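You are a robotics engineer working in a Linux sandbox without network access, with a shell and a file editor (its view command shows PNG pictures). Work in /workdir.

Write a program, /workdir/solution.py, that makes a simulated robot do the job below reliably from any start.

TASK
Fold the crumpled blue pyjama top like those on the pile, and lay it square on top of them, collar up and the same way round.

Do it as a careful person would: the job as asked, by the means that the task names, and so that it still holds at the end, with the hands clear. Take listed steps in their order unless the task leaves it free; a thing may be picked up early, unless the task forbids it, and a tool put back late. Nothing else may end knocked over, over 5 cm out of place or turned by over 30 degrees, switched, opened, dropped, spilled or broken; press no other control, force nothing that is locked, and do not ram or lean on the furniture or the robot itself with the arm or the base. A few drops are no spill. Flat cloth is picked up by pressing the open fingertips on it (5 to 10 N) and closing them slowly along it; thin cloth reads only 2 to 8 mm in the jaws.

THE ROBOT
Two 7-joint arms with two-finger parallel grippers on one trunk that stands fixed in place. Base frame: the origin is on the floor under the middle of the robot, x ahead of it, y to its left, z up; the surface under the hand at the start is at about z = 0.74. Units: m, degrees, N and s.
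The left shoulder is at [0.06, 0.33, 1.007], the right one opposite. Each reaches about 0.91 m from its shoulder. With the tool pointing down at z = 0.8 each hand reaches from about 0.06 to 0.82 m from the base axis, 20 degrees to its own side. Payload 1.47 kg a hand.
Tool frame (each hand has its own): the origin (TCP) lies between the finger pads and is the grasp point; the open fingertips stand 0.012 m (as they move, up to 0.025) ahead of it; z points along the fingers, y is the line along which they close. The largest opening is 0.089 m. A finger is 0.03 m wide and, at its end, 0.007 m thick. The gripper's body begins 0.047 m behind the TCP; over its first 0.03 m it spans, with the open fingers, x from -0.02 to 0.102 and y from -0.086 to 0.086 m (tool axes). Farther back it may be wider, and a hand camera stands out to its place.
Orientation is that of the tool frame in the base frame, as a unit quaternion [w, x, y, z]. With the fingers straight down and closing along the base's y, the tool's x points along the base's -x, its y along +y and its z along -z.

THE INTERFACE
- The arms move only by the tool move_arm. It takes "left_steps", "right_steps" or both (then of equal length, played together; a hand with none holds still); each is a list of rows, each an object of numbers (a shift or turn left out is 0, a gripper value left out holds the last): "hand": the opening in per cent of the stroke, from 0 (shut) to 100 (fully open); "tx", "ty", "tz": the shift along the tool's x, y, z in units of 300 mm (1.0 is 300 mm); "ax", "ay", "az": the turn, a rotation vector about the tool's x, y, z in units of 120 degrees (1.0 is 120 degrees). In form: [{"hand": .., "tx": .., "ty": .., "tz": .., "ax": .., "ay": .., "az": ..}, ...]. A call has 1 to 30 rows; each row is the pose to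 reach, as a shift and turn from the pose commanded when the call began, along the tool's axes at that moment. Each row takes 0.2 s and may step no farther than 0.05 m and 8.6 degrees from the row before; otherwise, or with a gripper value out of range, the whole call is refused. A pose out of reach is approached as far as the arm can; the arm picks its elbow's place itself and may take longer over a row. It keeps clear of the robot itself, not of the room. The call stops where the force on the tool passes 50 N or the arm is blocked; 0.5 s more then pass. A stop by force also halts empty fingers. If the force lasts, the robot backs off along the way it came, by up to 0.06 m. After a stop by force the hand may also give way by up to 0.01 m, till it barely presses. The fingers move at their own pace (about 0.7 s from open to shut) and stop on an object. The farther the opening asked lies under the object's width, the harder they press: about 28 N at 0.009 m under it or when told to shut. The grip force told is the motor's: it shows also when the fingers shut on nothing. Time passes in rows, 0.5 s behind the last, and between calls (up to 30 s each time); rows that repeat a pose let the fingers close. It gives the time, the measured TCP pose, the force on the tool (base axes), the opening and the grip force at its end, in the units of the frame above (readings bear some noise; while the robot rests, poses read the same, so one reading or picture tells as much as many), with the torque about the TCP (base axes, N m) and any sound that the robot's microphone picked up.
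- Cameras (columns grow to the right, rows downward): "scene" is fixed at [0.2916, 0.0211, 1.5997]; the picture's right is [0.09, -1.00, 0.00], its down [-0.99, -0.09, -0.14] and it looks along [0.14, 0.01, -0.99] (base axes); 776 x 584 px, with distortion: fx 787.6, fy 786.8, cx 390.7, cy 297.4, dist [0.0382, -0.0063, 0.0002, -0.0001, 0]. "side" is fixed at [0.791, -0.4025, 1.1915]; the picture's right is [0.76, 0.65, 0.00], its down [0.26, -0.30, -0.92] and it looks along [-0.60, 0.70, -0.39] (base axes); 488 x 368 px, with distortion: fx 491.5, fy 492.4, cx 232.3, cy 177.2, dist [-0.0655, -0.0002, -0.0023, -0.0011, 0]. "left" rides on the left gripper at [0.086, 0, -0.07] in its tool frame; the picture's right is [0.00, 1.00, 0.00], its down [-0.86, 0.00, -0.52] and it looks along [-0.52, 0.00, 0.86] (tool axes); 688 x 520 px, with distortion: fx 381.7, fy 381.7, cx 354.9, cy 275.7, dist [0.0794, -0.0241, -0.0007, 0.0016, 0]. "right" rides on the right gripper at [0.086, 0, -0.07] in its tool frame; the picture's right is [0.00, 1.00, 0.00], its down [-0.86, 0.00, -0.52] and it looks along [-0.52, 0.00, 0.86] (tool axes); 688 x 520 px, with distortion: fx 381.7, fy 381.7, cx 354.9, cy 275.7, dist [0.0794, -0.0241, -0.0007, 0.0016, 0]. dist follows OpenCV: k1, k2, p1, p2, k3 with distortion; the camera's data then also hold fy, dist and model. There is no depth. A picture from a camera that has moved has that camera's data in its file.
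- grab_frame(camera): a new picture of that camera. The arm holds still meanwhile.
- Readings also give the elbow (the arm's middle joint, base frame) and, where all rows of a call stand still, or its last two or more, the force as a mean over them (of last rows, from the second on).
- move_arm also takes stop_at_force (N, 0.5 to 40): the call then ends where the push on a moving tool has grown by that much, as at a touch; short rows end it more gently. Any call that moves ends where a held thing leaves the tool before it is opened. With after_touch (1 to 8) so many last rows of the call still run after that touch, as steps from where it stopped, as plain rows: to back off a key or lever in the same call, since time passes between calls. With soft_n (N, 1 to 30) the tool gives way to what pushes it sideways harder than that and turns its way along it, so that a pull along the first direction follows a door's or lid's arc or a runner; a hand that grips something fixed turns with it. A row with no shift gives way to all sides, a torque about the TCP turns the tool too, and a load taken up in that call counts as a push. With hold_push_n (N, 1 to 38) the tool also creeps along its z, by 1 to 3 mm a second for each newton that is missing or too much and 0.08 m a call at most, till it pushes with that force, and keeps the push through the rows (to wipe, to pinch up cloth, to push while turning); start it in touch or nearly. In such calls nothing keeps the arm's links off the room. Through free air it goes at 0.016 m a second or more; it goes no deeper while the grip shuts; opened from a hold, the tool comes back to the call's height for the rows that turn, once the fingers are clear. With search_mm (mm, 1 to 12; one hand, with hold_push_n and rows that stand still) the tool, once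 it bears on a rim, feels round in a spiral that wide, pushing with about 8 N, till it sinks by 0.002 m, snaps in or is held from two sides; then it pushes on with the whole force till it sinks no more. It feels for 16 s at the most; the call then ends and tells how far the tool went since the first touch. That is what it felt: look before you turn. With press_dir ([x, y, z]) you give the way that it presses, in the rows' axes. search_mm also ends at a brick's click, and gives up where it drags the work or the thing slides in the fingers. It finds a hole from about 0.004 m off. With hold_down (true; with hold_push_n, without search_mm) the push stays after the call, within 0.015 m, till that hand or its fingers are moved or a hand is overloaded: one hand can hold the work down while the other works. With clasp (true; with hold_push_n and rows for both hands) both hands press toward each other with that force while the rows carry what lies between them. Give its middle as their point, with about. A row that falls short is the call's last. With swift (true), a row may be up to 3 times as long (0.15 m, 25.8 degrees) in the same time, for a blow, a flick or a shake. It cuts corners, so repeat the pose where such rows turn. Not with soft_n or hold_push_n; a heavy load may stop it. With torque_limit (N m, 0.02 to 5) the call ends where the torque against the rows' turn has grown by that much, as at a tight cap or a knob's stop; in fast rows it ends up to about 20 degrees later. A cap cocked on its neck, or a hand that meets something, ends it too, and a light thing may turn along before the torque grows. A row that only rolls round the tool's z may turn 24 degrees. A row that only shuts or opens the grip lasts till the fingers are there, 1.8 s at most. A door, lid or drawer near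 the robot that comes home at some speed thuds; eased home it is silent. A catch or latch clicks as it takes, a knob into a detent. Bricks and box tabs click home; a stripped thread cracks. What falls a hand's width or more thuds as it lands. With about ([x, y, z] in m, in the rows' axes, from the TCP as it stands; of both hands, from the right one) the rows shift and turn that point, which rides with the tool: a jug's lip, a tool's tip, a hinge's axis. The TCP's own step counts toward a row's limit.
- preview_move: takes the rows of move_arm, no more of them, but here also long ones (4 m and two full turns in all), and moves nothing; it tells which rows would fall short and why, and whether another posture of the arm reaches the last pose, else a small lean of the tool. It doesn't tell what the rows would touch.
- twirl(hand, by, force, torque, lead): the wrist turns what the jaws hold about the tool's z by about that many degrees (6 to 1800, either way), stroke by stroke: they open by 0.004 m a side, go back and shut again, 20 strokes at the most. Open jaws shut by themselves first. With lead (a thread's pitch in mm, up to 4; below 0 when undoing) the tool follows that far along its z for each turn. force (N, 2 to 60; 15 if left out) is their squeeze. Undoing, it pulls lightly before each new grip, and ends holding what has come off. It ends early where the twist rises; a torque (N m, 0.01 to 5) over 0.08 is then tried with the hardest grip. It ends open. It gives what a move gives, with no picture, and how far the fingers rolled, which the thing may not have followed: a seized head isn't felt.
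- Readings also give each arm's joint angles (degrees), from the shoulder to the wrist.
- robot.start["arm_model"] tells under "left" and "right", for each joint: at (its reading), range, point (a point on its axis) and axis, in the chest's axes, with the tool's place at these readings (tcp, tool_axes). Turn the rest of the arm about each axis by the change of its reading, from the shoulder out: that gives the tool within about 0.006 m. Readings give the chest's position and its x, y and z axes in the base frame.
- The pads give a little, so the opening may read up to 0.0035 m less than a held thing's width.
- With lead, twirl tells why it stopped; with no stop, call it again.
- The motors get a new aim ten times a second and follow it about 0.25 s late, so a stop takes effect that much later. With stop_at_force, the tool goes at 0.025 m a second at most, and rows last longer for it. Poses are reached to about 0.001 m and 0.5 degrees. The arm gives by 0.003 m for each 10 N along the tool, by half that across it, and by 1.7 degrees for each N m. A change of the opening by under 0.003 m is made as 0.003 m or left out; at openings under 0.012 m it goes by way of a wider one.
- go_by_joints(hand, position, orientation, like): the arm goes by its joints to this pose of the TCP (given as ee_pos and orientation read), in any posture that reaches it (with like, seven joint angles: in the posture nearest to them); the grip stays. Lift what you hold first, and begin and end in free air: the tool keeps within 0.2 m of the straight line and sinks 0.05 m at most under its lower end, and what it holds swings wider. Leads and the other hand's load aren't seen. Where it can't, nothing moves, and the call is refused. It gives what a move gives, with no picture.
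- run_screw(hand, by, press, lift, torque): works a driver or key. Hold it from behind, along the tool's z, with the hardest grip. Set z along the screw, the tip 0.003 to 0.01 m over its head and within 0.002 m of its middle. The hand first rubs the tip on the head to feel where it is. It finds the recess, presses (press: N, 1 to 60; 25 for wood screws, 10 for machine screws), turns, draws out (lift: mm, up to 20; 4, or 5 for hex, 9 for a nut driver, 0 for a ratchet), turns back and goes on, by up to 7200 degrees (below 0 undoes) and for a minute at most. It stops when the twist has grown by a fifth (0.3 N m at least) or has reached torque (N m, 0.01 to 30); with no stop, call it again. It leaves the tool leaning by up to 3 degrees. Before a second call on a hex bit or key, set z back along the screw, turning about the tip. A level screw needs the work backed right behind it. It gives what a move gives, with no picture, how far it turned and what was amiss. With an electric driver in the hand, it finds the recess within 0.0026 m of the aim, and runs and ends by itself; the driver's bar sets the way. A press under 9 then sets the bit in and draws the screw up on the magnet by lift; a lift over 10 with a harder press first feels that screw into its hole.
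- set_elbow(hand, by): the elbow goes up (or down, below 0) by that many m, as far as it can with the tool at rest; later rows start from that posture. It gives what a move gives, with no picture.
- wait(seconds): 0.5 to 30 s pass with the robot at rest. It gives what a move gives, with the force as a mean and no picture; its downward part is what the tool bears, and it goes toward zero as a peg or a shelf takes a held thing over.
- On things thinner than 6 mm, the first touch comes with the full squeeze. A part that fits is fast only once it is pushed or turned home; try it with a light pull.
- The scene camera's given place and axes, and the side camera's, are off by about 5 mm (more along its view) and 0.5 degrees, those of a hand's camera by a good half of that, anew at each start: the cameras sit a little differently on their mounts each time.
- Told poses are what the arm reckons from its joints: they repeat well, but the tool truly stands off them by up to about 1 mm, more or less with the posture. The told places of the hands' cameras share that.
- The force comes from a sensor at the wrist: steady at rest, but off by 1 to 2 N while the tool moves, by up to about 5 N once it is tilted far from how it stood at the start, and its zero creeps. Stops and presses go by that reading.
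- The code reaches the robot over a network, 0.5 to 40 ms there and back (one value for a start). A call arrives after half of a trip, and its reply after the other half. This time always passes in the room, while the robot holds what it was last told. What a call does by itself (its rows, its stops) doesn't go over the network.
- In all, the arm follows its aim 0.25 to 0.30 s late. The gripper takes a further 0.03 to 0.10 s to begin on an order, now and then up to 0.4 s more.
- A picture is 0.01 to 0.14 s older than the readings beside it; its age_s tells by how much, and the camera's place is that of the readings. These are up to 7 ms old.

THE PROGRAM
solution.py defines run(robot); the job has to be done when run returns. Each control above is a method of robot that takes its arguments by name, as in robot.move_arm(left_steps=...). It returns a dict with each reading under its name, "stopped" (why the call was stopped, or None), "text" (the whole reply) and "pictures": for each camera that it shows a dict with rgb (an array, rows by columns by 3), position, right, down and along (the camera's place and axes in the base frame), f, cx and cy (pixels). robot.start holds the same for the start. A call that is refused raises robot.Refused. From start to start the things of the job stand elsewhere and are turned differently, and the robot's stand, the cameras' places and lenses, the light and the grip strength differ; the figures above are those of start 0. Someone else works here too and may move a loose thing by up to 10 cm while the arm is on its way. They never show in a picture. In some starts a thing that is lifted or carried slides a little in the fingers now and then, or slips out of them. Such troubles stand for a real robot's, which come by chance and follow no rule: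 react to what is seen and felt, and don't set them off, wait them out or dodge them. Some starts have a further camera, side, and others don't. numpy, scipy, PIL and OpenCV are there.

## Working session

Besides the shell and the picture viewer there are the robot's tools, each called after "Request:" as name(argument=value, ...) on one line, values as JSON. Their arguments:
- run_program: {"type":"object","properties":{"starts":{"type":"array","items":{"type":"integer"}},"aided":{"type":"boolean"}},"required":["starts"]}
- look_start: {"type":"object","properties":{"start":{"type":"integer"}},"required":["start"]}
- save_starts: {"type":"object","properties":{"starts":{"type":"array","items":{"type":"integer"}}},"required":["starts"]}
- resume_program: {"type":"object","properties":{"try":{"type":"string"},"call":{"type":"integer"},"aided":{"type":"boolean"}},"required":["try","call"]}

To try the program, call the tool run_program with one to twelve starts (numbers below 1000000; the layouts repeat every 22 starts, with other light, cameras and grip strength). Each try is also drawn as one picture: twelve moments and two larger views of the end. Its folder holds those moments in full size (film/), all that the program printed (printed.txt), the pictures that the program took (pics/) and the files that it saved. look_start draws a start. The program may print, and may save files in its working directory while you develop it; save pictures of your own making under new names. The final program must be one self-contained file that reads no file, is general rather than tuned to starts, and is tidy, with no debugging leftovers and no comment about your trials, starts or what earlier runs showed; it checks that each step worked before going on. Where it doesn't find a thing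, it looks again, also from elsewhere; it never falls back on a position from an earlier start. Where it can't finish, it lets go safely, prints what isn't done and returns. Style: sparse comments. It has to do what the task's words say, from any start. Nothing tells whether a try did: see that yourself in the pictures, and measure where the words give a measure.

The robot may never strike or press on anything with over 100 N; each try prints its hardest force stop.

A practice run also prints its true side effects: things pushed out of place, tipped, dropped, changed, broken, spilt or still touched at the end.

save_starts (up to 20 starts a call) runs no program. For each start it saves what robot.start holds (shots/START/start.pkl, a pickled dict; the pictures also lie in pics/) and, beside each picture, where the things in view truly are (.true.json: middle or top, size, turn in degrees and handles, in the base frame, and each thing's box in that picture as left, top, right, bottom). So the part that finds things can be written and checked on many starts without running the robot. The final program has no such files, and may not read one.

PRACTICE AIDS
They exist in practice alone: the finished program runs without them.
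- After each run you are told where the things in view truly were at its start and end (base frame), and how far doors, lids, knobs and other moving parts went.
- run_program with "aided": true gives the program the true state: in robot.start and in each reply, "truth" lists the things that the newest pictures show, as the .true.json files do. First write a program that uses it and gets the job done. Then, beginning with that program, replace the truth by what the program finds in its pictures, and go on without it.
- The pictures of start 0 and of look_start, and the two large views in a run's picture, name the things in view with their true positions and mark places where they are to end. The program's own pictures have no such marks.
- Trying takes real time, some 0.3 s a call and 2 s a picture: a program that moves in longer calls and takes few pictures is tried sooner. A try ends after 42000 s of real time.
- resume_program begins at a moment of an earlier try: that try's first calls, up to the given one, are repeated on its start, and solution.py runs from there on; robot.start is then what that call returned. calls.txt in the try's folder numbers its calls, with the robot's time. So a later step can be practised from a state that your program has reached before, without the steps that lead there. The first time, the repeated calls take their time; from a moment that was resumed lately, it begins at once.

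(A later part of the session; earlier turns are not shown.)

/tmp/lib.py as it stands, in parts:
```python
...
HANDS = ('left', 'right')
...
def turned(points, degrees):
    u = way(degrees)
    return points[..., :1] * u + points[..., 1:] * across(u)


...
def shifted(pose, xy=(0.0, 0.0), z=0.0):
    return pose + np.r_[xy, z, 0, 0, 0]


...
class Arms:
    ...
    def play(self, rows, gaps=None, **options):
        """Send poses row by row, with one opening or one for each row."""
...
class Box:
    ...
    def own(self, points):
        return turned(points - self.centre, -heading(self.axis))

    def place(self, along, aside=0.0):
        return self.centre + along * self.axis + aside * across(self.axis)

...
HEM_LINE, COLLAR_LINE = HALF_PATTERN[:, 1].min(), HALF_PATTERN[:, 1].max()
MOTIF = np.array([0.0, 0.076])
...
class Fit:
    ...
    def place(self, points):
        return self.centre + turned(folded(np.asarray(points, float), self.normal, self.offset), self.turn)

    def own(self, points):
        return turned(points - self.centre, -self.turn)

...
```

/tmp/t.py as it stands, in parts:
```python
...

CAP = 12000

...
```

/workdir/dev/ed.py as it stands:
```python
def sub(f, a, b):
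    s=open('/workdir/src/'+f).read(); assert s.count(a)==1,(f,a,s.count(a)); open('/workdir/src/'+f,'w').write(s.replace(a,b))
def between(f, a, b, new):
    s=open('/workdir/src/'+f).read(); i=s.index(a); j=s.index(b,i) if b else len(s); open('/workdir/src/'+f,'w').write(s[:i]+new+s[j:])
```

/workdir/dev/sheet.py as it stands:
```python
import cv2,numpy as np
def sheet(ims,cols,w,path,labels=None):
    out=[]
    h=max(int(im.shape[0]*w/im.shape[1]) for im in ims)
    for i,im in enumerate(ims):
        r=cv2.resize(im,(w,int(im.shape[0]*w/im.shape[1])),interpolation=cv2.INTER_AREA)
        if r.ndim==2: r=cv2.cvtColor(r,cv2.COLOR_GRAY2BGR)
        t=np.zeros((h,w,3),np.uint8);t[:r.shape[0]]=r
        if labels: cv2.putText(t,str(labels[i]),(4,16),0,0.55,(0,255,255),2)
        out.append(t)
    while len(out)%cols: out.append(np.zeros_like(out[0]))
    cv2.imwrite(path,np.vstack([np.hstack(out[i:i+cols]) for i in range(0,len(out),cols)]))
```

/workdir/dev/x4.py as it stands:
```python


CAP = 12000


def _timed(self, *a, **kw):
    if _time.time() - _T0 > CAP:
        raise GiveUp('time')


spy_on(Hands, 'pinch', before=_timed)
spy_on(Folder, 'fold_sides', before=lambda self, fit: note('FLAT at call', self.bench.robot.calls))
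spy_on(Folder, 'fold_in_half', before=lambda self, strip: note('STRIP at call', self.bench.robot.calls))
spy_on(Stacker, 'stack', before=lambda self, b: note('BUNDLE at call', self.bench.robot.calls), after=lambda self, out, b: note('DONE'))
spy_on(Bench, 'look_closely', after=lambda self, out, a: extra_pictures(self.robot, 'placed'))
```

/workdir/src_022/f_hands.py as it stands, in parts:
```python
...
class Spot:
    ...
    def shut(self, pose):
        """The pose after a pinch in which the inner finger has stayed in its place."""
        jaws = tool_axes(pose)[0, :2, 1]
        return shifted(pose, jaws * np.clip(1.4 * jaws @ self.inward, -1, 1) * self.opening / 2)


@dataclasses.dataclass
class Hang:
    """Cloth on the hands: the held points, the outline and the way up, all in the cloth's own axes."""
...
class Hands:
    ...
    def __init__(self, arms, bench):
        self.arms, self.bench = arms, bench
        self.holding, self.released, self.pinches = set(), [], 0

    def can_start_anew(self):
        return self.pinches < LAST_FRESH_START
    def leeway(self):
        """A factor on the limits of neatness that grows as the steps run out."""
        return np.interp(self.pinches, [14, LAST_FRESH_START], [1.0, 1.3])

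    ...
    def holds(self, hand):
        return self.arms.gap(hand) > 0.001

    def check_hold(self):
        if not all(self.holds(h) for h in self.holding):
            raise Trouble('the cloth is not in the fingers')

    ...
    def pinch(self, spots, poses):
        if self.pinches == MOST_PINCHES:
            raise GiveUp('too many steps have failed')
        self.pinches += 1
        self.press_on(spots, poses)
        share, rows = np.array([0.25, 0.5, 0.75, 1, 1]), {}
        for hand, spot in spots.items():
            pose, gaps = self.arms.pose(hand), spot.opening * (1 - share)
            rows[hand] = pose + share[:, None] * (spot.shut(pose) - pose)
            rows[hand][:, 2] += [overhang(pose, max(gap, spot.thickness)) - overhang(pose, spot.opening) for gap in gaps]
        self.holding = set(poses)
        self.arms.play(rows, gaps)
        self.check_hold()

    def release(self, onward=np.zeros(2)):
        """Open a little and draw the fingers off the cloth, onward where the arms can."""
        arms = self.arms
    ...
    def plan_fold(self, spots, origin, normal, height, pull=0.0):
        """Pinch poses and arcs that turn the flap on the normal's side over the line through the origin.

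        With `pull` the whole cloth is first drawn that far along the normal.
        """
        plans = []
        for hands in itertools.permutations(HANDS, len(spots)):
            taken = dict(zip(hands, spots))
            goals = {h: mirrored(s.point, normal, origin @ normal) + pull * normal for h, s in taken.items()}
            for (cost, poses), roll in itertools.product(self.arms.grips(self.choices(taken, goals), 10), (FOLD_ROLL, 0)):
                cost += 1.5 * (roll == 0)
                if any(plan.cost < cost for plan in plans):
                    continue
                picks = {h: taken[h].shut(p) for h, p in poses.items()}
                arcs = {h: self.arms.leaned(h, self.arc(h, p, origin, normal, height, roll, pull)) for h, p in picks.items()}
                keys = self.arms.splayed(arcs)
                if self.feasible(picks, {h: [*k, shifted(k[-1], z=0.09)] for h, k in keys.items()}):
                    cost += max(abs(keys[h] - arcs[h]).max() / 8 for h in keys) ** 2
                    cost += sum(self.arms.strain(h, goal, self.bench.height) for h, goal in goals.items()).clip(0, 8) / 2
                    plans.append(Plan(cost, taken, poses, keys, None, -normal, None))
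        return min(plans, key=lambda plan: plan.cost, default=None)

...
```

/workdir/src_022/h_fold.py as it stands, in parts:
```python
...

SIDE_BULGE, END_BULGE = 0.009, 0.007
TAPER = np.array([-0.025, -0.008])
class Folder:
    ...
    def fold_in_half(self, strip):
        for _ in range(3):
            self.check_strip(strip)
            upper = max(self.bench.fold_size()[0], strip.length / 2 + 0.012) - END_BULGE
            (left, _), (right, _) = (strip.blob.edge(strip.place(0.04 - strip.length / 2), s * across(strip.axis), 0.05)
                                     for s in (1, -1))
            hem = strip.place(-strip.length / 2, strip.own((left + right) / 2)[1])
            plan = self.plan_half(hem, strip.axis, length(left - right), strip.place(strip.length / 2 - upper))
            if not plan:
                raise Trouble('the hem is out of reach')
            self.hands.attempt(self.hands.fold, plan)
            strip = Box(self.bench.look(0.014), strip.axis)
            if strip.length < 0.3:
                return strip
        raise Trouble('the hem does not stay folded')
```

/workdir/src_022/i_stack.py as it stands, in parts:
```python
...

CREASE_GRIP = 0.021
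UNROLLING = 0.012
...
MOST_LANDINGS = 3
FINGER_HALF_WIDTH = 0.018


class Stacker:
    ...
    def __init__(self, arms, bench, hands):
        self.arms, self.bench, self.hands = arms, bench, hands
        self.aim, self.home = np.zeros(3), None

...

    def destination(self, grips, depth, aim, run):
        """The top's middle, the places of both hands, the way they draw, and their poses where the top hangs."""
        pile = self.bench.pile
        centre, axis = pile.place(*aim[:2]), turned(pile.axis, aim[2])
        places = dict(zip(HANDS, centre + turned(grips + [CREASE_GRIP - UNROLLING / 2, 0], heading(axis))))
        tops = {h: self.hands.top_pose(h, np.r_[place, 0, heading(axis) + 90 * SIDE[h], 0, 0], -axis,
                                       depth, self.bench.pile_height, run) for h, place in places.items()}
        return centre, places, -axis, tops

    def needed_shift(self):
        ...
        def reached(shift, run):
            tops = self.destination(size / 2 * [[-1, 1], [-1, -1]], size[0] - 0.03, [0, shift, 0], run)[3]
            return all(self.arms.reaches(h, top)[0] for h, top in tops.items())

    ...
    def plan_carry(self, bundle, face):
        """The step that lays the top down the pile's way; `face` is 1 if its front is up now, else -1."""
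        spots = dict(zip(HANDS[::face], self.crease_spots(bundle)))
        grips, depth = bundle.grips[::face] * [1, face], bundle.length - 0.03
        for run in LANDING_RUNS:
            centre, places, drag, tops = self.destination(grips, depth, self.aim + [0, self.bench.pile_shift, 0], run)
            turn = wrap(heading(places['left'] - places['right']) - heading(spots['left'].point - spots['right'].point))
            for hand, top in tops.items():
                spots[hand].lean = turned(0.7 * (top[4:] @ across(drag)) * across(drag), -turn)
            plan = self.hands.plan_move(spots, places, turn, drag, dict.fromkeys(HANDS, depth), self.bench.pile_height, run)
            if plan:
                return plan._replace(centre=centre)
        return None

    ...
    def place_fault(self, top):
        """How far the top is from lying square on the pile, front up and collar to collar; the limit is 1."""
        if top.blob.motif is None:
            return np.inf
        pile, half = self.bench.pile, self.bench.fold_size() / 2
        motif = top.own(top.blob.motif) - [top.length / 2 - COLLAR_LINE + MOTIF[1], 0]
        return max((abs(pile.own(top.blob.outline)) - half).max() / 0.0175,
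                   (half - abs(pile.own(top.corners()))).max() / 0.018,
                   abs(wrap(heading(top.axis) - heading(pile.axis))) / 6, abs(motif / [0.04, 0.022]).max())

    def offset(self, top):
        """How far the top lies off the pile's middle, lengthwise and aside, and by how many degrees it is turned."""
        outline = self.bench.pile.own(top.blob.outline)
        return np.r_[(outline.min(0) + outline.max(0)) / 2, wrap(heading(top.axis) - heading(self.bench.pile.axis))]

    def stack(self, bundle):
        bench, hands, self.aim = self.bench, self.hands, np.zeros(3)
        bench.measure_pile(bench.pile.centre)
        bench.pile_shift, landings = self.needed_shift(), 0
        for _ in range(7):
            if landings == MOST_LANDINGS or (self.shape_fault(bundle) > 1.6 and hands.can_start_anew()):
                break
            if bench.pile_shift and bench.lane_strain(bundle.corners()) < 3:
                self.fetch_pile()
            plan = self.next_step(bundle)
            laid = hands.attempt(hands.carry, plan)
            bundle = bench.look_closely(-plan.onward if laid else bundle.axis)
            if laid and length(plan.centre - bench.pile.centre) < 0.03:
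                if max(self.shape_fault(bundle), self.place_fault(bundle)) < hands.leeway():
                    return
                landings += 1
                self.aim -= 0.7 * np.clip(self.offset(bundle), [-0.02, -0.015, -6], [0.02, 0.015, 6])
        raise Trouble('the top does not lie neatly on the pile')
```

View /workdir/view/a.png

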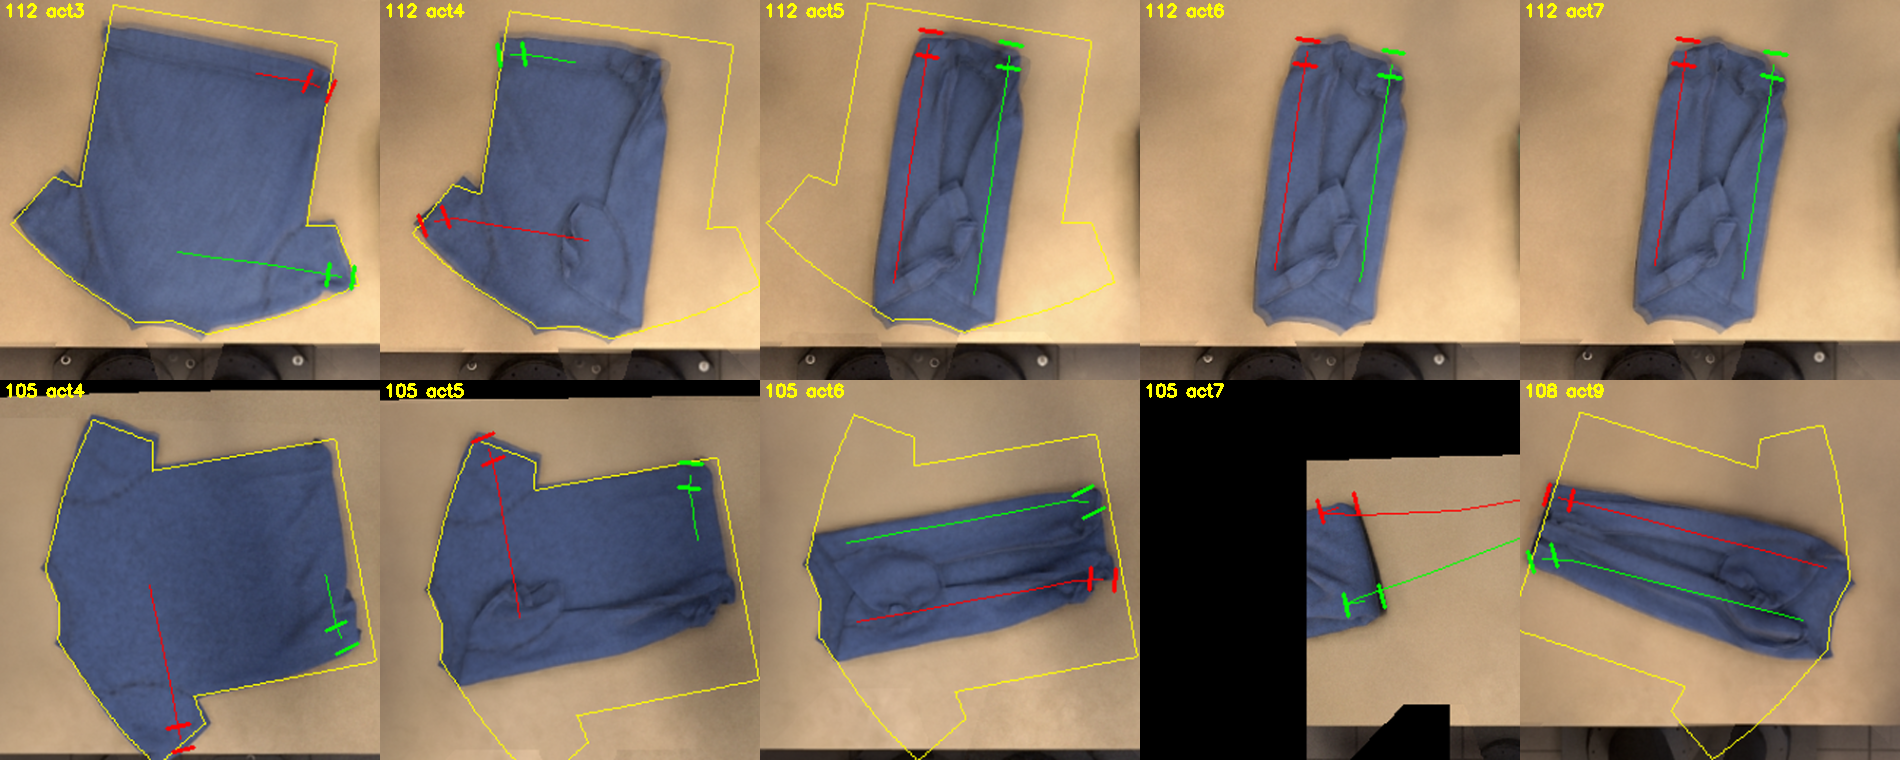

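```bash
cd /workdir; python - <<'E'
import sys; sys.path.insert(0,'dev')
from ed import *
# deeper pinch after a miss
sub('f_hands.py','''        return shifted(pose, jaws * np.clip(1.4 * jaws @ self.inward, -1, 1) * self.opening / 2)
''','''        return shifted(pose, jaws * np.clip(1.4 * jaws @ self.inward, -1, 1) * self.opening / 2)

    def deeper(self, by):
        return dataclasses.replace(self, point=self.point + by * self.inward)
''')
sub('f_hands.py','''        self.holding, self.released, self.pinches = set(), [], 0
''','''        self.holding, self.released, self.pinches = set(), [], 0
        self.misses = dict.fromkeys(HANDS, 0)
''')
sub('f_hands.py','''        self.arms.play(rows, gaps)
        self.check_hold()

    def release''','''        self.arms.play(rows, gaps)
        self.misses.update({h: 0 if self.holds(h) else self.misses[h] + 1 for h in poses})
        self.check_hold()

    def release''')
sub('f_hands.py','''            taken = dict(zip(hands, spots))
''','''            taken = {h: spot.deeper(0.011 * min(self.misses[h], 2)) for h, spot in zip(hands, spots)}
''')
sub('f_hands.py','''        With `pull` the whole cloth is first drawn that far along the normal.
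''','''        With `pull` the whole cloth is first drawn that far along the normal. A hand that has missed pinches deeper.
''')
sub('f_hands.py','[1.0, 1.3])','[1.0, 1.2])')
# half fold: shorter lower half
sub('h_fold.py','SIDE_BULGE, END_BULGE = 0.009, 0.007','SIDE_BULGE, END_BULGE = 0.009, 0.004')
sub('h_fold.py','strip.length / 2 + 0.012)','strip.length / 2 + 0.015)')
# stacking
sub('i_stack.py','CREASE_GRIP = 0.021','CREASE_GRIP = 0.024')
sub('i_stack.py','FINGER_HALF_WIDTH = 0.018\n','FINGER_HALF_WIDTH = 0.018\nMOTIF_FROM_COLLAR = np.array([-0.135, 0.015])\n')
sub('i_stack.py','self.aim, self.home = np.zeros(3), None','self.home = None')
sub('i_stack.py','def destination(self, grips, depth, aim, run):','def destination(self, grips, depth, shift, run):')
sub('i_stack.py','''        pile = self.bench.pile
        centre, axis = pile.place(*aim[:2]), turned(pile.axis, aim[2])
''','''        centre, axis = self.bench.pile.place(0, shift), self.bench.pile.axis
''')
sub('i_stack.py','size[0] - 0.03, [0, shift, 0], run)','size[0] - 0.03, shift, run)')
sub('i_stack.py','self.aim + [0, self.bench.pile_shift, 0], run)','self.bench.pile_shift, run)')
sub('i_stack.py','motif = top.own(top.blob.motif) - [top.length / 2 - COLLAR_LINE + MOTIF[1], 0]','motif = top.own(top.blob.motif) - [top.length / 2, 0] - MOTIF_FROM_COLLAR')
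sub('i_stack.py','.max() / 0.018,','.max() / 0.019,')
sub('i_stack.py','[0.04, 0.022]','[0.028, 0.02]')
between('i_stack.py','    def offset(self, top):','    def stack(self, bundle):','')
sub('i_stack.py','bench, hands, self.aim = self.bench, self.hands, np.zeros(3)','bench, hands = self.bench, self.hands')
sub('i_stack.py','''                self.aim -= 0.7 * np.clip(self.offset(bundle), [-0.02, -0.015, -6], [0.02, 0.015, 6])
''','')
E
grep -n "self.misses" src/*.py | cut -c1-150; ./build.sh /tmp/lib.py; python -m pyflakes /tmp/lib.py 2>&1 | head; timeout 550 python dev/plansim.py 12,9,3,1,16 2>&1 | cut -c1-250
```

```text
src/f_hands.py:86:        self.misses = dict.fromkeys(HANDS, 0)
src/f_hands.py:161:        self.misses.update({h: 0 if self.holds(h) else self.misses[h] + 1 for h in poses})
src/f_hands.py:364:            taken = {h: spot.deeper(0.011 * min(self.misses[h], 2)) for h, spot in zip(hands, spots)}
src/g_spread.py:151:        self.moves, self.misses = [], 0
src/g_spread.py:242:            folding = roughness(fit) + outlook.folding_strain(lambda points: fit.place(points)[:, None])[0] - 6 * self.misses
src/g_spread.py:243:            self.misses += 1
src/g_spread.py:250:        self.misses = 0
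python3.13: No module named pyflakes
L12 f0 C[0.73, 0.28]@-0 -140-> Hfu[0.69, 0.26]@150 -127-> Sdn[0.63, 0.21]@90 | s5 s1 half 13/60 pull 0.06 carry 5/15
L12 f1 C[0.73, 0.28]@-0 -140-> Hdn[0.69, 0.26]@150 -130-> Sfu[0.66, 0.25]@80 -128-> Sdn[0.63, 0.24]@90 -108-> Sdn[0.66, 0.22]@90 | s8 s1 half 14/60 pull 0.12 carry 10/30
L9 f0 C[0.66, -0.08]@10 -70-> Hfu[0.62, -0.16]@-160 -72-> Sdn[0.58, -0.11]@-80 | s1 s2 half 7/0 pull 0.18 TURN 17/0
L9 f1 C[0.66, -0.08]@10 -70-> Hdn[0.62, -0.16]@-160 | s1 side ONE [np.float64(0.0), np.float64(0.8)] half 19/60 pull 0.00 TURN 10/0
L3 f0 C[0.58, 0.02]@-20 -37-> Hfu[0.51, 0.02]@130 -40-> Sdn[0.48, 0.04]@110 | s1 s1 half 11/45 pull 0.00 carry 4/0
L3 f1 C[0.58, 0.02]@-20 -37-> Hdn[0.51, 0.02]@130 | s1 s0 half 8/45 pull 0.00 carry 4/0
L1 f0 C[0.59, 0.3]@-0 -56-> Hfu[0.57, 0.26]@160 -60-> Sdn[0.55, 0.29]@90 | s1 s1 half 6/30 pull 0.12 carry 6/15
L1 f1 C[0.59, 0.3]@-0 -56-> Hdn[0.57, 0.26]@160 | side ONE [np.float64(0.1), np.float64(0.1)] s1 half 7/30 pull 0.00 carry 2/0
L16 f0 C[0.64, 0.02]@-0 -64-> Hfu[0.62, 0.16]@160 -66-> Sdn[0.58, 0.17]@80 | s2 s1 half 4/0 pull 0.00 fetch 0.08 carry 4/0
L16 f1 C[0.64, 0.02]@-0 -64-> Hdn[0.62, 0.16]@160 | side ONE [np.float64(0.0), np.float64(0.8)] s1 half 14/60 pull 0.00 fetch 0.08 carry 3/0
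```

```bash
cd /workdir; sed -i 's/self\.misses/self.passed_up/g' src/g_spread.py; grep -n "passed_up" src/g_spread.py | cut -c1-170; sed -i 's/^CAP = 12000/CAP = 14000/' dev/x4.py; grep -n "aim\|offset" dev/debug.py | cut -c1-120
./build.sh /tmp/t.py dev/debug.py dev/ids0.py dev/x4.py
for f in 1 -1; do FLAT=$f timeout 250 python dev/runmock.py /tmp/t.py 4 | tail -2; grep -c Traceback mock/4/log.txt; grep -c "place fault" mock/4/log.txt; done; cp /tmp/t.py solution.py; cp -r src src_023
```

```text
151:        self.moves, self.passed_up = [], 0
242:            folding = roughness(fit) + outlook.folding_strain(lambda points: fit.place(points)[:, None])[0] - 6 * self.passed_up
243:            self.passed_up += 1
250:        self.passed_up = 0
94:    note(f'FIT n{len(errors)} motif {blob.motif is not None} err {self.error:.2f} worst {self.worst:.3f} centre', r3(
The top is not folded and stacked: the top does not lie neatly on the pile
4 real 164 sim 968 awake 267 acts 43 downs 7 ikwarn 0 []
0
3
The top is not folded and stacked: the top does not lie neatly on the pile
4 real 141 sim 866 awake 254 acts 36 downs 6 ikwarn 38 [(851.8, 'left', np.float64(0.01), [0.57, -0.21, 0.84], [43.0, 89.0, -0.0, -3.0, 10.0, 87.0, -74.0])]
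0
3
```

Request:
run_program(starts=[113,114,115,116,117,118,119,120,121,122,123,124])

```text
start 113: the program ran to its end; ended at 334 s after 172 calls; force stops 0; side effects: none; picture: runs/023_start113/film.png
truly, at the start (base frame, m): blue pyjama top middle [0.409, 0.034, 0.766], its own corners (two of the hem, then the upper outer ends) [[0.425, 0.024, 0.741], [0.403, 0.087, 0.741], [0.388, 0.126, 0.745], [0.46, -0.051, 0.741]], the middle of its top edge [0.43, 0.147, 0.741], 24% lying open; folded green pyjama top middle [0.401, -0.365, 0.771], turned -89.0 degrees; folded yellow pyjama top middle [0.4, -0.373, 0.75], turned -91.0 degrees
truly, at the end (base frame, m): blue pyjama top middle [0.379, -0.364, 0.797], its own corners (two of the hem, then the upper outer ends) [[0.444, -0.314, 0.794], [0.435, -0.372, 0.787], [0.402, -0.344, 0.791], [0.449, -0.393, 0.803]], the middle of its top edge [0.505, -0.369, 0.783], 28% lying open; folded green pyjama top middle [0.401, -0.365, 0.771], turned -89.0 degrees; folded yellow pyjama top middle [0.4, -0.373, 0.75], turned -91.0 degrees

start 114: the program ran to its end; ended at 315 s after 164 calls; force stops 0; side effects: none; picture: runs/023_start114/film.png
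truly, at the start (base frame, m): blue pyjama top middle [0.522, 0.078, 0.766], its own corners (two of the hem, then the upper outer ends) [[0.539, 0.07, 0.741], [0.51, 0.13, 0.741], [0.492, 0.168, 0.745], [0.581, -0.001, 0.741]], the middle of its top edge [0.532, 0.193, 0.741], 24% lying open; folded green pyjama top middle [0.551, -0.315, 0.771], turned -89.0 degrees; folded yellow pyjama top middle [0.55, -0.323, 0.75], turned -91.0 degrees
truly, at the end (base frame, m): blue pyjama top middle [0.534, -0.316, 0.797], its own corners (two of the hem, then the upper outer ends) [[0.61, -0.283, 0.809], [0.616, -0.369, 0.79], [0.577, -0.326, 0.799], [0.581, -0.335, 0.796]], the middle of its top edge [0.638, -0.318, 0.783], 27% lying open; folded green pyjama top middle [0.551, -0.315, 0.771], turned -89.0 degrees; folded yellow pyjama top middle [0.55, -0.324, 0.75], turned -91.0 degrees

start 115: the program ran to its end; ended at 270 s after 139 calls; force stops 0; side effects: none; picture: runs/023_start115/film.png
truly, at the start (base frame, m): blue pyjama top middle [0.629, 0.045, 0.766], its own corners (two of the hem, then the upper outer ends) [[0.646, 0.038, 0.741], [0.614, 0.096, 0.741], [0.593, 0.133, 0.745], [0.693, -0.031, 0.741]], the middle of its top edge [0.632, 0.159, 0.741], 24% lying open; folded green pyjama top middle [0.551, -0.265, 0.771], turned -89.0 degrees; folded yellow pyjama top middle [0.55, -0.273, 0.75], turned -91.0 degrees
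truly, at the end (base frame, m): blue pyjama top middle [0.545, -0.264, 0.796], its own corners (two of the hem, then the upper outer ends) [[0.618, -0.238, 0.79], [0.624, -0.293, 0.784], [0.577, -0.227, 0.796], [0.59, -0.277, 0.789]], the middle of its top edge [0.663, -0.257, 0.783], 28% lying open; folded green pyjama top middle [0.551, -0.265, 0.771], turned -89.0 degrees; folded yellow pyjama top middle [0.55, -0.273, 0.75], turned -91.0 degrees

start 116: the program ran to its end; ended at 278 s after 150 calls; force stops 0; side effects: none; picture: runs/023_start116/film.png
truly, at the start (base frame, m): blue pyjama top middle [0.539, -0.041, 0.766], its own corners (two of the hem, then the upper outer ends) [[0.553, -0.053, 0.741], [0.542, 0.013, 0.741], [0.535, 0.054, 0.745], [0.573, -0.133, 0.741]], the middle of its top edge [0.58, 0.066, 0.741], 24% lying open; folded green pyjama top middle [0.501, -0.365, 0.771], turned -89.0 degrees; folded yellow pyjama top middle [0.5, -0.373, 0.75], turned -91.0 degrees
truly, at the end (base frame, m): blue pyjama top middle [0.486, -0.37, 0.798], its own corners (two of the hem, then the upper outer ends) [[0.567, -0.349, 0.805], [0.571, -0.404, 0.789], [0.542, -0.369, 0.806], [0.516, -0.377, 0.804]], the middle of its top edge [0.596, -0.334, 0.788], 27% lying open; folded green pyjama top middle [0.501, -0.365, 0.771], turned -89.0 degrees; folded yellow pyjama top middle [0.5, -0.373, 0.75], turned -91.0 degrees

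start 117: the program ran to its end; ended at 425 s after 231 calls; force stops 0; side effects: none; picture: runs/023_start117/film.png
truly, at the start (base frame, m): blue pyjama top middle [0.622, 0.176, 0.766], its own corners (two of the hem, then the upper outer ends) [[0.636, 0.163, 0.741], [0.628, 0.229, 0.741], [0.621, 0.271, 0.745], [0.654, 0.082, 0.741]], the middle of its top edge [0.667, 0.282, 0.741], 24% lying open; folded green pyjama top middle [0.601, -0.215, 0.771], turned -89.0 degrees; folded yellow pyjama top middle [0.6, -0.224, 0.75], turned -91.0 degrees
truly, at the end (base frame, m): blue pyjama top middle [0.688, 0.16, 0.746], its own corners (two of the hem, then the upper outer ends) [[0.523, 0.006, 0.75], [0.708, -0.006, 0.772], [0.869, 0.182, 0.749], [0.505, 0.333, 0.756]], the middle of its top edge [0.763, 0.331, 0.742], 79% lying open
The top is not folded and stacked: too many steps have failed

start 118: the program ran to its end; ended at 241 s after 129 calls; force stops 0; side effects: none; picture: runs/023_start118/film.png
truly, at the start (base frame, m): blue pyjama top middle [0.595, -0.043, 0.766], its own corners (two of the hem, then the upper outer ends) [[0.609, -0.056, 0.741], [0.601, 0.011, 0.741], [0.595, 0.052, 0.745], [0.626, -0.137, 0.741]], the middle of its top edge [0.641, 0.063, 0.741], 24% lying open; folded green pyjama top middle [0.501, -0.365, 0.771], turned -89.0 degrees; folded yellow pyjama top middle [0.5, -0.373, 0.75], turned -91.0 degrees
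truly, at the end (base frame, m): blue pyjama top middle [0.497, -0.362, 0.797], its own corners (two of the hem, then the upper outer ends) [[0.597, -0.277, 0.788], [0.561, -0.43, 0.79], [0.516, -0.352, 0.807], [0.534, -0.388, 0.805]], the middle of its top edge [0.613, -0.381, 0.783], 29% lying open; folded green pyjama top middle [0.501, -0.365, 0.771], turned -89.0 degrees; folded yellow pyjama top middle [0.5, -0.373, 0.75], turned -91.0 degrees

start 119: the program ran to its end; ended at 607 s after 302 calls; force stops 0; side effects: none; picture: runs/023_start119/film.png
truly, at the start (base frame, m): blue pyjama top middle [0.636, -0.296, 0.766], its own corners (two of the hem, then the upper outer ends) [[0.654, -0.302, 0.741], [0.618, -0.245, 0.741], [0.595, -0.21, 0.745], [0.703, -0.368, 0.741]], the middle of its top edge [0.632, -0.181, 0.741], 24% lying open
truly, at the end (base frame, m): blue pyjama top middle [0.576, -0.658, 0.798], its own corners (two of the hem, then the upper outer ends) [[0.693, -0.562, 0.789], [0.65, -0.72, 0.791], [0.619, -0.64, 0.787], [0.631, -0.689, 0.814]], the middle of its top edge [0.687, -0.66, 0.783], 27% lying open; folded green pyjama top middle [0.585, -0.657, 0.771], turned -89.0 degrees; folded yellow pyjama top middle [0.586, -0.66, 0.75], turned -91.0 degrees

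start 120: the program ran to its end; ended at 451 s after 227 calls; force stops 0; side effects: none; picture: runs/023_start120/film.png
truly, at the start (base frame, m): blue pyjama top middle [0.413, -0.068, 0.766], its own corners (two of the hem, then the upper outer ends) [[0.43, -0.078, 0.741], [0.406, -0.015, 0.741], [0.391, 0.024, 0.745], [0.465, -0.152, 0.741]], the middle of its top edge [0.433, 0.045, 0.741], 24% lying open; folded green pyjama top middle [0.401, -0.365, 0.771], turned -89.0 degrees; folded yellow pyjama top middle [0.4, -0.373, 0.75], turned -91.0 degrees
truly, at the end (base frame, m): blue pyjama top middle [0.387, -0.361, 0.799], its own corners (two of the hem, then the upper outer ends) [[0.49, -0.323, 0.788], [0.429, -0.423, 0.786], [0.416, -0.33, 0.81], [0.451, -0.375, 0.785]], the middle of its top edge [0.511, -0.351, 0.783], 28% lying open; folded green pyjama top middle [0.401, -0.365, 0.771], turned -89.0 degrees; folded yellow pyjama top middle [0.4, -0.373, 0.75], turned -91.0 degrees

start 121: the program ran to its end; ended at 391 s after 179 calls; force stops 0; side effects: none; picture: runs/023_start121/film.png
truly, at the start (base frame, m): blue pyjama top middle [0.616, 0.262, 0.766], its own corners (two of the hem, then the upper outer ends) [[0.635, 0.263, 0.741], [0.582, 0.303, 0.741], [0.548, 0.328, 0.745], [0.705, 0.219, 0.741]], the middle of its top edge [0.572, 0.368, 0.741], 24% lying open; folded green pyjama top middle [0.601, -0.065, 0.771], turned -89.0 degrees; folded yellow pyjama top middle [0.6, -0.073, 0.75], turned -91.0 degrees
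truly, at the end (base frame, m): blue pyjama top middle [0.579, -0.06, 0.797], its own corners (two of the hem, then the upper outer ends) [[0.647, -0.022, 0.797], [0.64, -0.109, 0.797], [0.643, -0.078, 0.787], [0.629, -0.077, 0.786]], the middle of its top edge [0.701, -0.049, 0.783], 28% lying open; folded green pyjama top middle [0.601, -0.065, 0.771], turned -89.0 degrees; folded yellow pyjama top middle [0.6, -0.073, 0.75], turned -91.0 degrees

start 122: the program ran to its end; ended at 1230 s after 578 calls; force stops 0; side effects: none; picture: runs/023_start122/film.png
truly, at the start (base frame, m): blue pyjama top middle [0.685, 0.281, 0.766], its own corners (two of the hem, then the upper outer ends) [[0.701, 0.271, 0.741], [0.682, 0.335, 0.741], [0.669, 0.375, 0.745], [0.731, 0.194, 0.741]], the middle of its top edge [0.713, 0.393, 0.741], 24% lying open; folded green pyjama top middle [0.701, -0.115, 0.771], turned -89.0 degrees; folded yellow pyjama top middle [0.7, -0.124, 0.75], turned -91.0 degrees
truly, at the end (base frame, m): blue pyjama top middle [0.649, 0.231, 0.758], its own corners (two of the hem, then the upper outer ends) [[0.658, 0.312, 0.767], [0.631, 0.294, 0.78], [0.597, 0.255, 0.76], [0.66, 0.28, 0.746]], the middle of its top edge [0.662, 0.345, 0.742], 23% lying open; folded green pyjama top middle [0.701, -0.115, 0.771], turned -89.0 degrees; folded yellow pyjama top middle [0.7, -0.124, 0.75], turned -91.0 degrees
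The top is not folded and stacked: time

start 123: the program ran to its end; ended at 332 s after 164 calls; force stops 0; side effects: none; picture: runs/023_start123/film.png
truly, at the start (base frame, m): blue pyjama top middle [0.397, -0.038, 0.766], its own corners (two of the hem, then the upper outer ends) [[0.416, -0.036, 0.741], [0.362, 0.002, 0.741], [0.327, 0.026, 0.745], [0.488, -0.078, 0.741]], the middle of its top edge [0.35, 0.067, 0.741], 24% lying open; folded green pyjama top middle [0.401, -0.365, 0.771], turned -89.0 degrees; folded yellow pyjama top middle [0.4, -0.373, 0.75], turned -91.0 degrees
truly, at the end (base frame, m): blue pyjama top middle [0.391, -0.36, 0.798], its own corners (two of the hem, then the upper outer ends) [[0.476, -0.298, 0.786], [0.49, -0.4, 0.786], [0.439, -0.381, 0.79], [0.409, -0.32, 0.799]], the middle of its top edge [0.502, -0.368, 0.783], 27% lying open; folded green pyjama top middle [0.401, -0.365, 0.771], turned -89.0 degrees; folded yellow pyjama top middle [0.4, -0.373, 0.75], turned -91.0 degrees

start 124: the program ran to its end; ended at 333 s after 161 calls; force stops 0; side effects: none; picture: runs/023_start124/film.png
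truly, at the start (base frame, m): blue pyjama top middle [0.683, 0.263, 0.766], its own corners (two of the hem, then the upper outer ends) [[0.7, 0.255, 0.741], [0.673, 0.316, 0.741], [0.655, 0.354, 0.745], [0.741, 0.182, 0.741]], the middle of its top edge [0.696, 0.377, 0.741], 24% lying open; folded green pyjama top middle [0.601, -0.115, 0.771], turned -89.0 degrees; folded yellow pyjama top middle [0.6, -0.124, 0.75], turned -91.0 degrees
truly, at the end (base frame, m): blue pyjama top middle [0.582, -0.108, 0.8], its own corners (two of the hem, then the upper outer ends) [[0.655, -0.08, 0.788], [0.633, -0.12, 0.794], [0.652, -0.172, 0.782], [0.621, -0.124, 0.816]], the middle of its top edge [0.697, -0.095, 0.783], 27% lying open; folded green pyjama top middle [0.601, -0.115, 0.771], turned -89.0 degrees; folded yellow pyjama top middle [0.6, -0.124, 0.75], turned -91.0 degrees
```

```bash
cd /workdir; cat > dev/sum.sh <<'E'
#!/bin/bash
r=$1; shift
for s in "$@"; do echo "== $s: $(grep -c '^ACT' runs/${r}_start$s/log.txt) acts"; grep "^ACT\|SET DOWN\|^BOX\|fault\|DONE\|SLID" runs/${r}_start$s/log.txt | awk '/^ACT/{printf " %s", ($4 ~ /^[LR]\(/ ? "." : $4); next} {print ""; printf "%s", substr($0,1,150)}' | tail -n +2 | uniq -c | sed 's/^ *1 //' ; echo; done 2>&1 | cut -c1-400
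E
chmod +x dev/sum.sh; dev/sum.sh 023 113 114 115 116 118 119 120 121 123 124 | grep -v "shape fault" ; dev/sum.sh 023 122; dev/sum.sh 023 117 | head -30
```

```text
== 113: 9 acts
BOX centre [0.398, -0.368] axis 1.9 w 0.174 l 0.209 fill 0.97 spill 0.004 strip ends hem1+cuff1 hem-1+cuff-1 fold .
BOX centre [0.463, 0.03] axis -113.1 w 0.170 l 0.433 fill 0.98 spill 0.005 .
BOX centre [0.421, -0.067] axis -111.5 w 0.176 l 0.216 fill 0.96 spill 0.004
BOX centre [0.398, -0.368] axis 1.9 w 0.174 l 0.211 fill 0.96 spill 0.004
BOX centre [0.396, -0.373] axis -1.8 w 0.169 l 0.239 fill 0.97 spill 0.006
   place fault 1.04 off [-0.002, -0.005] -3.7 out [0.012, 0.01] in [-0.0, 0.02] motif [-0.001, 0.009]
BOX centre [0.39, -0.366] axis 4.3 w 0.183 l 0.233 fill 0.96 spill 0.004
   place fault 0.78 off [-0.007, 0.002] 2.4 out [0.014, 0.009] in [0.006, 0.007] motif [-0.003, 0.008]
DONE

== 114: 9 acts
BOX centre [0.547, -0.317] axis 1.6 w 0.175 l 0.213 fill 0.96 spill 0.003 strip ends hem1+hem-1 hem-1+cuff-1 fold .
BOX centre [0.597, 0.058] axis 100.6 w 0.172 l 0.403 fill 0.93 spill 0.004 .
BOX centre [0.579, 0.152] axis 101.2 w 0.175 l 0.210 fill 0.97 spill 0.005
BOX centre [0.548, -0.317] axis 1.8 w 0.174 l 0.212 fill 0.97 spill 0.004
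BOX centre [0.551, -0.326] axis -1.3 w 0.179 l 0.223 fill 0.96 spill 0.007
   place fault 1.06 off [0.003, -0.009] -3.1 out [0.005, 0.019] in [0.008, 0.016] motif [0.01, 0.004]
BOX centre [0.541, -0.316] axis 3.1 w 0.186 l 0.218 fill 0.95 spill 0.007
   place fault 0.61 off [-0.006, 0.001] 1.3 out [0.004, 0.009] in [0.012, 0.002] motif [0.005, 0.006]
DONE

== 115: 8 acts
BOX centre [0.551, -0.265] axis 1.3 w 0.174 l 0.212 fill 0.96 spill 0.004 strip ends hem1+hem-1 fold . .
BOX centre [0.577, 0.201] axis 158.5 w 0.168 l 0.412 fill 0.95 spill 0.007 .
BOX centre [0.449, 0.241] axis 144.6 w 0.178 l 0.206 fill 0.92 spill 0.002
BOX centre [0.55, -0.265] axis 1.2 w 0.173 l 0.213 fill 0.96 spill 0.003
BOX centre [0.56, -0.263] axis 3.7 w 0.185 l 0.228 fill 0.94 spill 0.004
   place fault 0.76 off [0.009, 0.002] 2.5 out [0.013, 0.011] in [0.012, 0.005] motif [-0.0, 0.012]
DONE

== 116: 8 acts
BOX centre [0.502, -0.359] axis 1.7 w 0.175 l 0.213 fill 0.96 spill 0.004 strip ends hem1+cuff1 fold .
BOX centre [0.588, -0.013] axis -107.6 w 0.161 l 0.428 fill 1.01 spill 0.022 .
BOX centre [0.557, -0.123] axis -106.0 w 0.184 l 0.206 fill 0.92 spill 0.005
BOX centre [0.503, -0.36] axis 1.8 w 0.174 l 0.213 fill 0.96 spill 0.004
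BOX centre [0.508, -0.345] axis 5.5 w 0.183 l 0.229 fill 0.92 spill 0.006
   place fault 1.49 off [0.006, 0.014] 3.7 out [0.009, 0.026] in [0.01, 0.021] motif [0.0, 0.015]
BOX centre [0.498, -0.357] axis 5.0 w 0.184 l 0.219 fill 0.94 spill 0.010
   place fault 0.71 off [-0.005, 0.002] 3.2 out [0.007, 0.012] in [0.013, 0.008] motif [-0.001, 0.014]
DONE

== 118: 7 acts
BOX centre [0.502, -0.364] axis 1.4 w 0.174 l 0.212 fill 0.96 spill 0.003 strip ends hem1+hem-1 fold .
BOX centre [0.519, -0.033] axis 169.6 w 0.168 l 0.408 fill 0.97 spill 0.008 .
BOX centre [0.426, -0.014] axis 168.3 w 0.172 l 0.217 fill 0.94 spill 0.003
BOX centre [0.502, -0.364] axis 1.0 w 0.174 l 0.212 fill 0.96 spill 0.002
BOX centre [0.513, -0.364] axis 1.1 w 0.199 l 0.227 fill 0.93 spill 0.008
   place fault 0.92 off [0.011, 0.0] 0.0 out [0.013, 0.016] in [0.009, -0.008] motif [0.007, 0.006]
DONE

== 119: 17 acts
BOX centre [0.598, -0.665] axis 1.7 w 0.175 l 0.215 fill 0.96 spill 0.004 strip ends edge strip ends strip hem-1+cuff-1 ends hem1+cuff1 cuff1+cuff-1 hem1+hem-1 fold . .
BOX centre [0.613, -0.086] axis -153.6 w 0.173 l 0.420 fill 0.97 spill 0.007 .
BOX centre [0.521, -0.131] axis -155.1 w 0.177 l 0.210 fill 0.96 spill 0.004
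BOX centre [0.598, -0.665] axis 1.9 w 0.175 l 0.216 fill 0.96 spill 0.002
BOX centre [0.513, -0.062] axis -179.9 w 0.182 l 0.225 fill 0.94 spill 0.005
SLID [0.598, -0.665] 0.36
BOX centre [0.577, -0.303] axis 6.3 w 0.176 l 0.216 fill 0.96 spill 0.003 .
BOX centre [0.581, -0.304] axis 5.0 w 0.183 l 0.224 fill 0.96 spill 0.005
   place fault 0.41 off [0.004, -0.002] -1.3 out [0.003, 0.006] in [0.008, 0.005] motif [0.001, 0.008]
DONE
SLID [0.577, -0.303] -0.363

== 120: 12 acts
BOX centre [0.4, -0.362] axis 1.4 w 0.174 l 0.214 fill 0.96 spill 0.003 strip ends edge strip ends hem1+hem-1 hem-1+cuff-1 hem1+cuff1 fold .
BOX centre [0.559, 0.005] axis 101.3 w 0.173 l 0.417 fill 0.94 spill 0.006 .
BOX centre [0.535, 0.106] axis 103.7 w 0.176 l 0.206 fill 0.95 spill 0.004
BOX centre [0.4, -0.362] axis 1.3 w 0.174 l 0.214 fill 0.96 spill 0.004
BOX centre [0.401, -0.356] axis 4.3 w 0.176 l 0.239 fill 0.95 spill 0.009
   place fault 0.86 off [0.001, 0.007] 3.0 out [0.01, 0.013] in [-0.001, 0.016] motif [0.003, 0.021]
DONE

== 121: 10 acts
BOX centre [0.603, -0.064] axis 2.0 w 0.174 l 0.214 fill 0.96 spill 0.002 strip ends hem1+hem-1 hem-1+cuff-1 hem1+cuff1 fold .
BOX centre [0.596, 0.293] axis 82.2 w 0.167 l 0.411 fill 0.99 spill 0.012 .
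BOX centre [0.592, 0.29] axis 82.9 w 0.176 l 0.223 fill 0.94 spill 0.009
BOX centre [0.602, -0.063] axis 2.1 w 0.175 l 0.215 fill 0.95 spill 0.004
BOX centre [0.601, -0.057] axis 8.7 w 0.171 l 0.236 fill 0.96 spill 0.007
   place fault 1.36 off [-0.001, 0.006] 6.5 out [0.007, 0.007] in [0.007, 0.026] motif [0.016, 0.024]
BOX centre [0.596, -0.064] axis 4.1 w 0.185 l 0.237 fill 0.93 spill 0.004
   place fault 0.79 off [-0.006, -0.001] 1.9 out [0.014, 0.004] in [0.004, 0.004] motif [0.01, 0.025]
DONE

== 123: 9 acts
BOX centre [0.401, -0.367] axis 1.6 w 0.174 l 0.214 fill 0.96 spill 0.004 strip ends hem1+cuff1 hem1+hem-1 fold .
BOX centre [0.509, 0.037] axis -118.7 w 0.171 l 0.431 fill 0.97 spill 0.009 .
SET DOWN <run_path>.Trouble: the cloth is not in the fingers
BOX centre [0.51, 0.038] axis -118.2 w 0.172 l 0.427 fill 0.96 spill 0.009 .
BOX centre [0.46, -0.054] axis -121.0 w 0.181 l 0.207 fill 0.94 spill 0.004
BOX centre [0.401, -0.367] axis 1.6 w 0.174 l 0.213 fill 0.97 spill 0.004
BOX centre [0.4, -0.363] axis 2.7 w 0.180 l 0.226 fill 0.95 spill 0.008
   place fault 0.63 off [-0.001, 0.004] 1.1 out [0.004, 0.009] in [0.002, 0.006] motif [0.004, 0.002]
DONE

== 124: 9 acts
BOX centre [0.596, -0.113] axis 2.1 w 0.176 l 0.207 fill 0.95 spill 0.002 strip ends hem1+hem-1 hem-1+cuff-1 hem1+cuff1 fold .
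BOX centre [0.6, 0.239] axis 81.0 w 0.174 l 0.429 fill 0.92 spill 0.009 .
BOX centre [0.595, 0.242] axis 80.4 w 0.178 l 0.221 fill 0.94 spill 0.004
BOX centre [0.598, -0.112] axis 2.0 w 0.175 l 0.208 fill 0.95 spill 0.004
BOX centre [0.594, -0.105] axis 2.1 w 0.176 l 0.221 fill 0.95 spill 0.003
   place fault 0.61 off [-0.004, 0.007] 0.1 out [0.006, 0.006] in [0.004, 0.011] motif [0.016, 0.027]
DONE

== 122: 38 acts
BOX centre [0.7, -0.114] axis 1.9 w 0.173 l 0.214 fill 0.97 spill 0.003 strip ends hem1+hem-1 hem-1+cuff-1 hem-1+cuff-1 ends strip cuff1+cuff-1 hem1+hem-1 hem-1+cuff-1 hem-1+cuff-1
SET DOWN <run_path>.Trouble: stopped in row 1 (right hand): the held thing left the tool; the commanded pose is now the measured one strip ends edge hem1+cuff1 hem-1+cuff-1 cuff1+cuff-1 hem1+cuff1 hem1+cuff1 hem1+cuff1 ends strip ends cuff1+cuff-1 hem1+hem-1 hem-1+cuff-1 hem-1+cuff-1 hem-1+cuff-1 hem-1+cuff-1 hem1+cuff1 hem1+cuff1 hem1+cuff1 fold . .
BOX centre [0.648, 0.241] axis 90.9 w 0.160 l 0.427 fill 0.89 spill 0.005 .
SET DOWN <run_path>.Trouble: the cloth is not in the fingers
BOX centre [0.647, 0.241] axis 90.0 w 0.159 l 0.423 fill 0.89 spill 0.005 .
BOX centre [0.661, 0.247] axis 83.2 w 0.157 l 0.218 fill 0.92 spill 0.012
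BOX centre [0.7, -0.115] axis 1.9 w 0.172 l 0.216 fill 0.96 spill 0.004
   shape fault 1.13 .
SET DOWN <run_path>.GiveUp: time

== 117: 45 acts
BOX centre [0.603, -0.209] axis 1.7 w 0.175 l 0.211 fill 0.96 spill 0.004 strip ends cuff1+cuff-1 strip ends edge cuff1+cuff-1
     38 SET DOWN <run_path>.Trouble: the arms are in each other's way cuff1+cuff-1
SET DOWN <run_path>.GiveUp: too many steps have failed
```

```bash
cd /workdir; grep -m2 -B14 "each other" runs/023_start117/log.txt | cut -c1-250; python - <<'E'
import sys,glob,cv2;sys.path.insert(0,'/workdir/dev')
from sheet import sheet
ims=[]
for s in (113,114,115,116,118,119,120,121,123,124):
    d=f'/workdir/runs/023_start{s}'
    fs=sorted(f for f in glob.glob(d+'/pics/*.png') if 'left' in f or 'right' in f)
    t=cv2.imread(fs[-2])[20:370,250:620].copy(); cv2.putText(t,str(s),(5,20),0,0.7,(255,255,255),2); ims.append(t)
sheet(ims,5,380,'/workdir/view/a.png')
E
```

```text
   #107 203.9s r3577 move17 L [0.433, 0.404, 1.198] F[0.3, 0.0, 0.5] g5.1 q[-12, -15, 2, 95, -2, 97, 4] R [0.335, 0.23, 1.194] F[-0.6, 1.1, 0.5] g4.8 q[55, 23, 3, 54, 15, 86, 129] 
   #108 204.7s r3604 move1 L [0.44, 0.416, 1.198] F[0.3, -0.4, 0.2] g5.1 q[-12, -14, 1, 94, -2, 97, 3] R [0.329, 0.217, 1.192] F[-0.4, 1.3, 0.7] g4.8 q[54, 19, 3, 61, 15, 84, 128] 
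   #109 205.4s r3631 move1 L [0.447, 0.427, 1.198] F[-0.6, -1.3, 0.2] g5.1 q[-13, -12, 0, 92, -3, 97, 1] R [0.322, 0.206, 1.192] F[0.7, 3.2, 0.0] g4.8 q[54, 15, 3, 66, 15, 82, 128] 
   #110 209.6s r3783 move14 L [0.84, 0.196, 0.783] F[-0.3, -0.3, 0.1] g5.1 q[4, 64, 7, 56, -1, 34, 22] R [0.726, -0.013, 0.783] F[-0.2, 1.0, -0.5] g4.8 q[34, 62, -13, 55, 3, 53, 97] 
   #111 212.5s r3852 move6 L [0.887, 0.167, 0.876] F[0.4, 0.5, 0.7] g24.0 q[6, 62, 7, 53, -1, 24, 23] R [0.776, -0.044, 0.881] F[-0.7, 0.2, -0.9] g24.0 q[30, 58, -13, 50, 4, 55, 93] 
   #112 216.5s r3865 move13 L [0.463, 0.348, 1.237] F[0.7, 0.6, 0.2] g88.8 q[-7, -32, 2, 113, 4, 68, -5] R [0.463, 0.07, 1.234] F[-1.0, 0.3, -1.2] g88.3 q[56, 7, -2, 72, -24, 82, 54] 
   #115 219.0s r3874 move3 L [0.555, 0.315, 1.229] F[0.8, 0.3, 0.2] g88.8 q[-7, -27, 7, 123, 4, 35, -1] R [0.555, 0.045, 1.23] F[-1.9, -0.5, -1.4] g88.3 q[52, 4, -5, 87, -39, 57, 59] 
FOUND blue top pics 4 z 0.745 area 0.1137 centre [0.688, 0.175] long [0.445]
FIT n141 motif True err 1.39 worst 0.078 centre [0.683, 0.139] turn 336.9 crease 0 offset 1.000
   hold (('hem', 1), ('cuff', 1)) front 1.0 None flaws [2.0, 0.0]
   hold (('hem', -1), ('cuff', -1)) front 1.0 None flaws [None, 1.0]
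   hold (('hem', 1), ('hem', -1)) front 1.0 None flaws [2.0, None]
   hold (('cuff', 1), ('cuff', -1)) front 1.0 145.2 flaws [1.0, 0.0]
ACT cost 145.2 cuff1+cuff-1 L(0.876,0.202 -31 26,-16) R(0.526,0.321 73 11,38) -> L(0.795,0.299 64 11,28) R(0.713,-0.039 168 2,2)  on -10 keys 4 r3881
SET DOWN <run_path>.Trouble: the arms are in each other's way
   #118 224.2s r3896 move3 L [0.522, 0.31, 1.236] F[1.5, 0.8, 0.6] g88.8 q[-7, -22, 8, 106, 2, 64, 0] R [0.523, 0.041, 1.235] F[-1.7, -0.1, -1.4] g88.8 q[51, 10, -4, 70, -21, 78, 47] 
FOUND blue top pics 2 z 0.745 area 0.1141 centre [0.687, 0.176] long [0.448]
FIT n141 motif True err 1.39 worst 0.076 centre [0.682, 0.141] turn 336.7 crease 0 offset 1.000
   hold (('hem', 1), ('cuff', 1)) front 1.0 None flaws [2.0, 1.0]
   hold (('hem', -1), ('cuff', -1)) front 1.0 None flaws [None, 0.0]
   hold (('hem', 1), ('hem', -1)) front 1.0 None flaws [2.0, None]
   hold (('cuff', 1), ('cuff', -1)) front 1.0 146.2 flaws [1.0, 0.0]
ACT cost 146.2 cuff1+cuff-1 L(0.874,0.202 -31 26,-16) R(0.526,0.325 73 12,38) -> L(0.794,0.298 65 11,29) R(0.714,-0.039 169 3,2)  on -10 keys 4 r3902
SET DOWN <run_path>.Trouble: the arms are in each other's way
```

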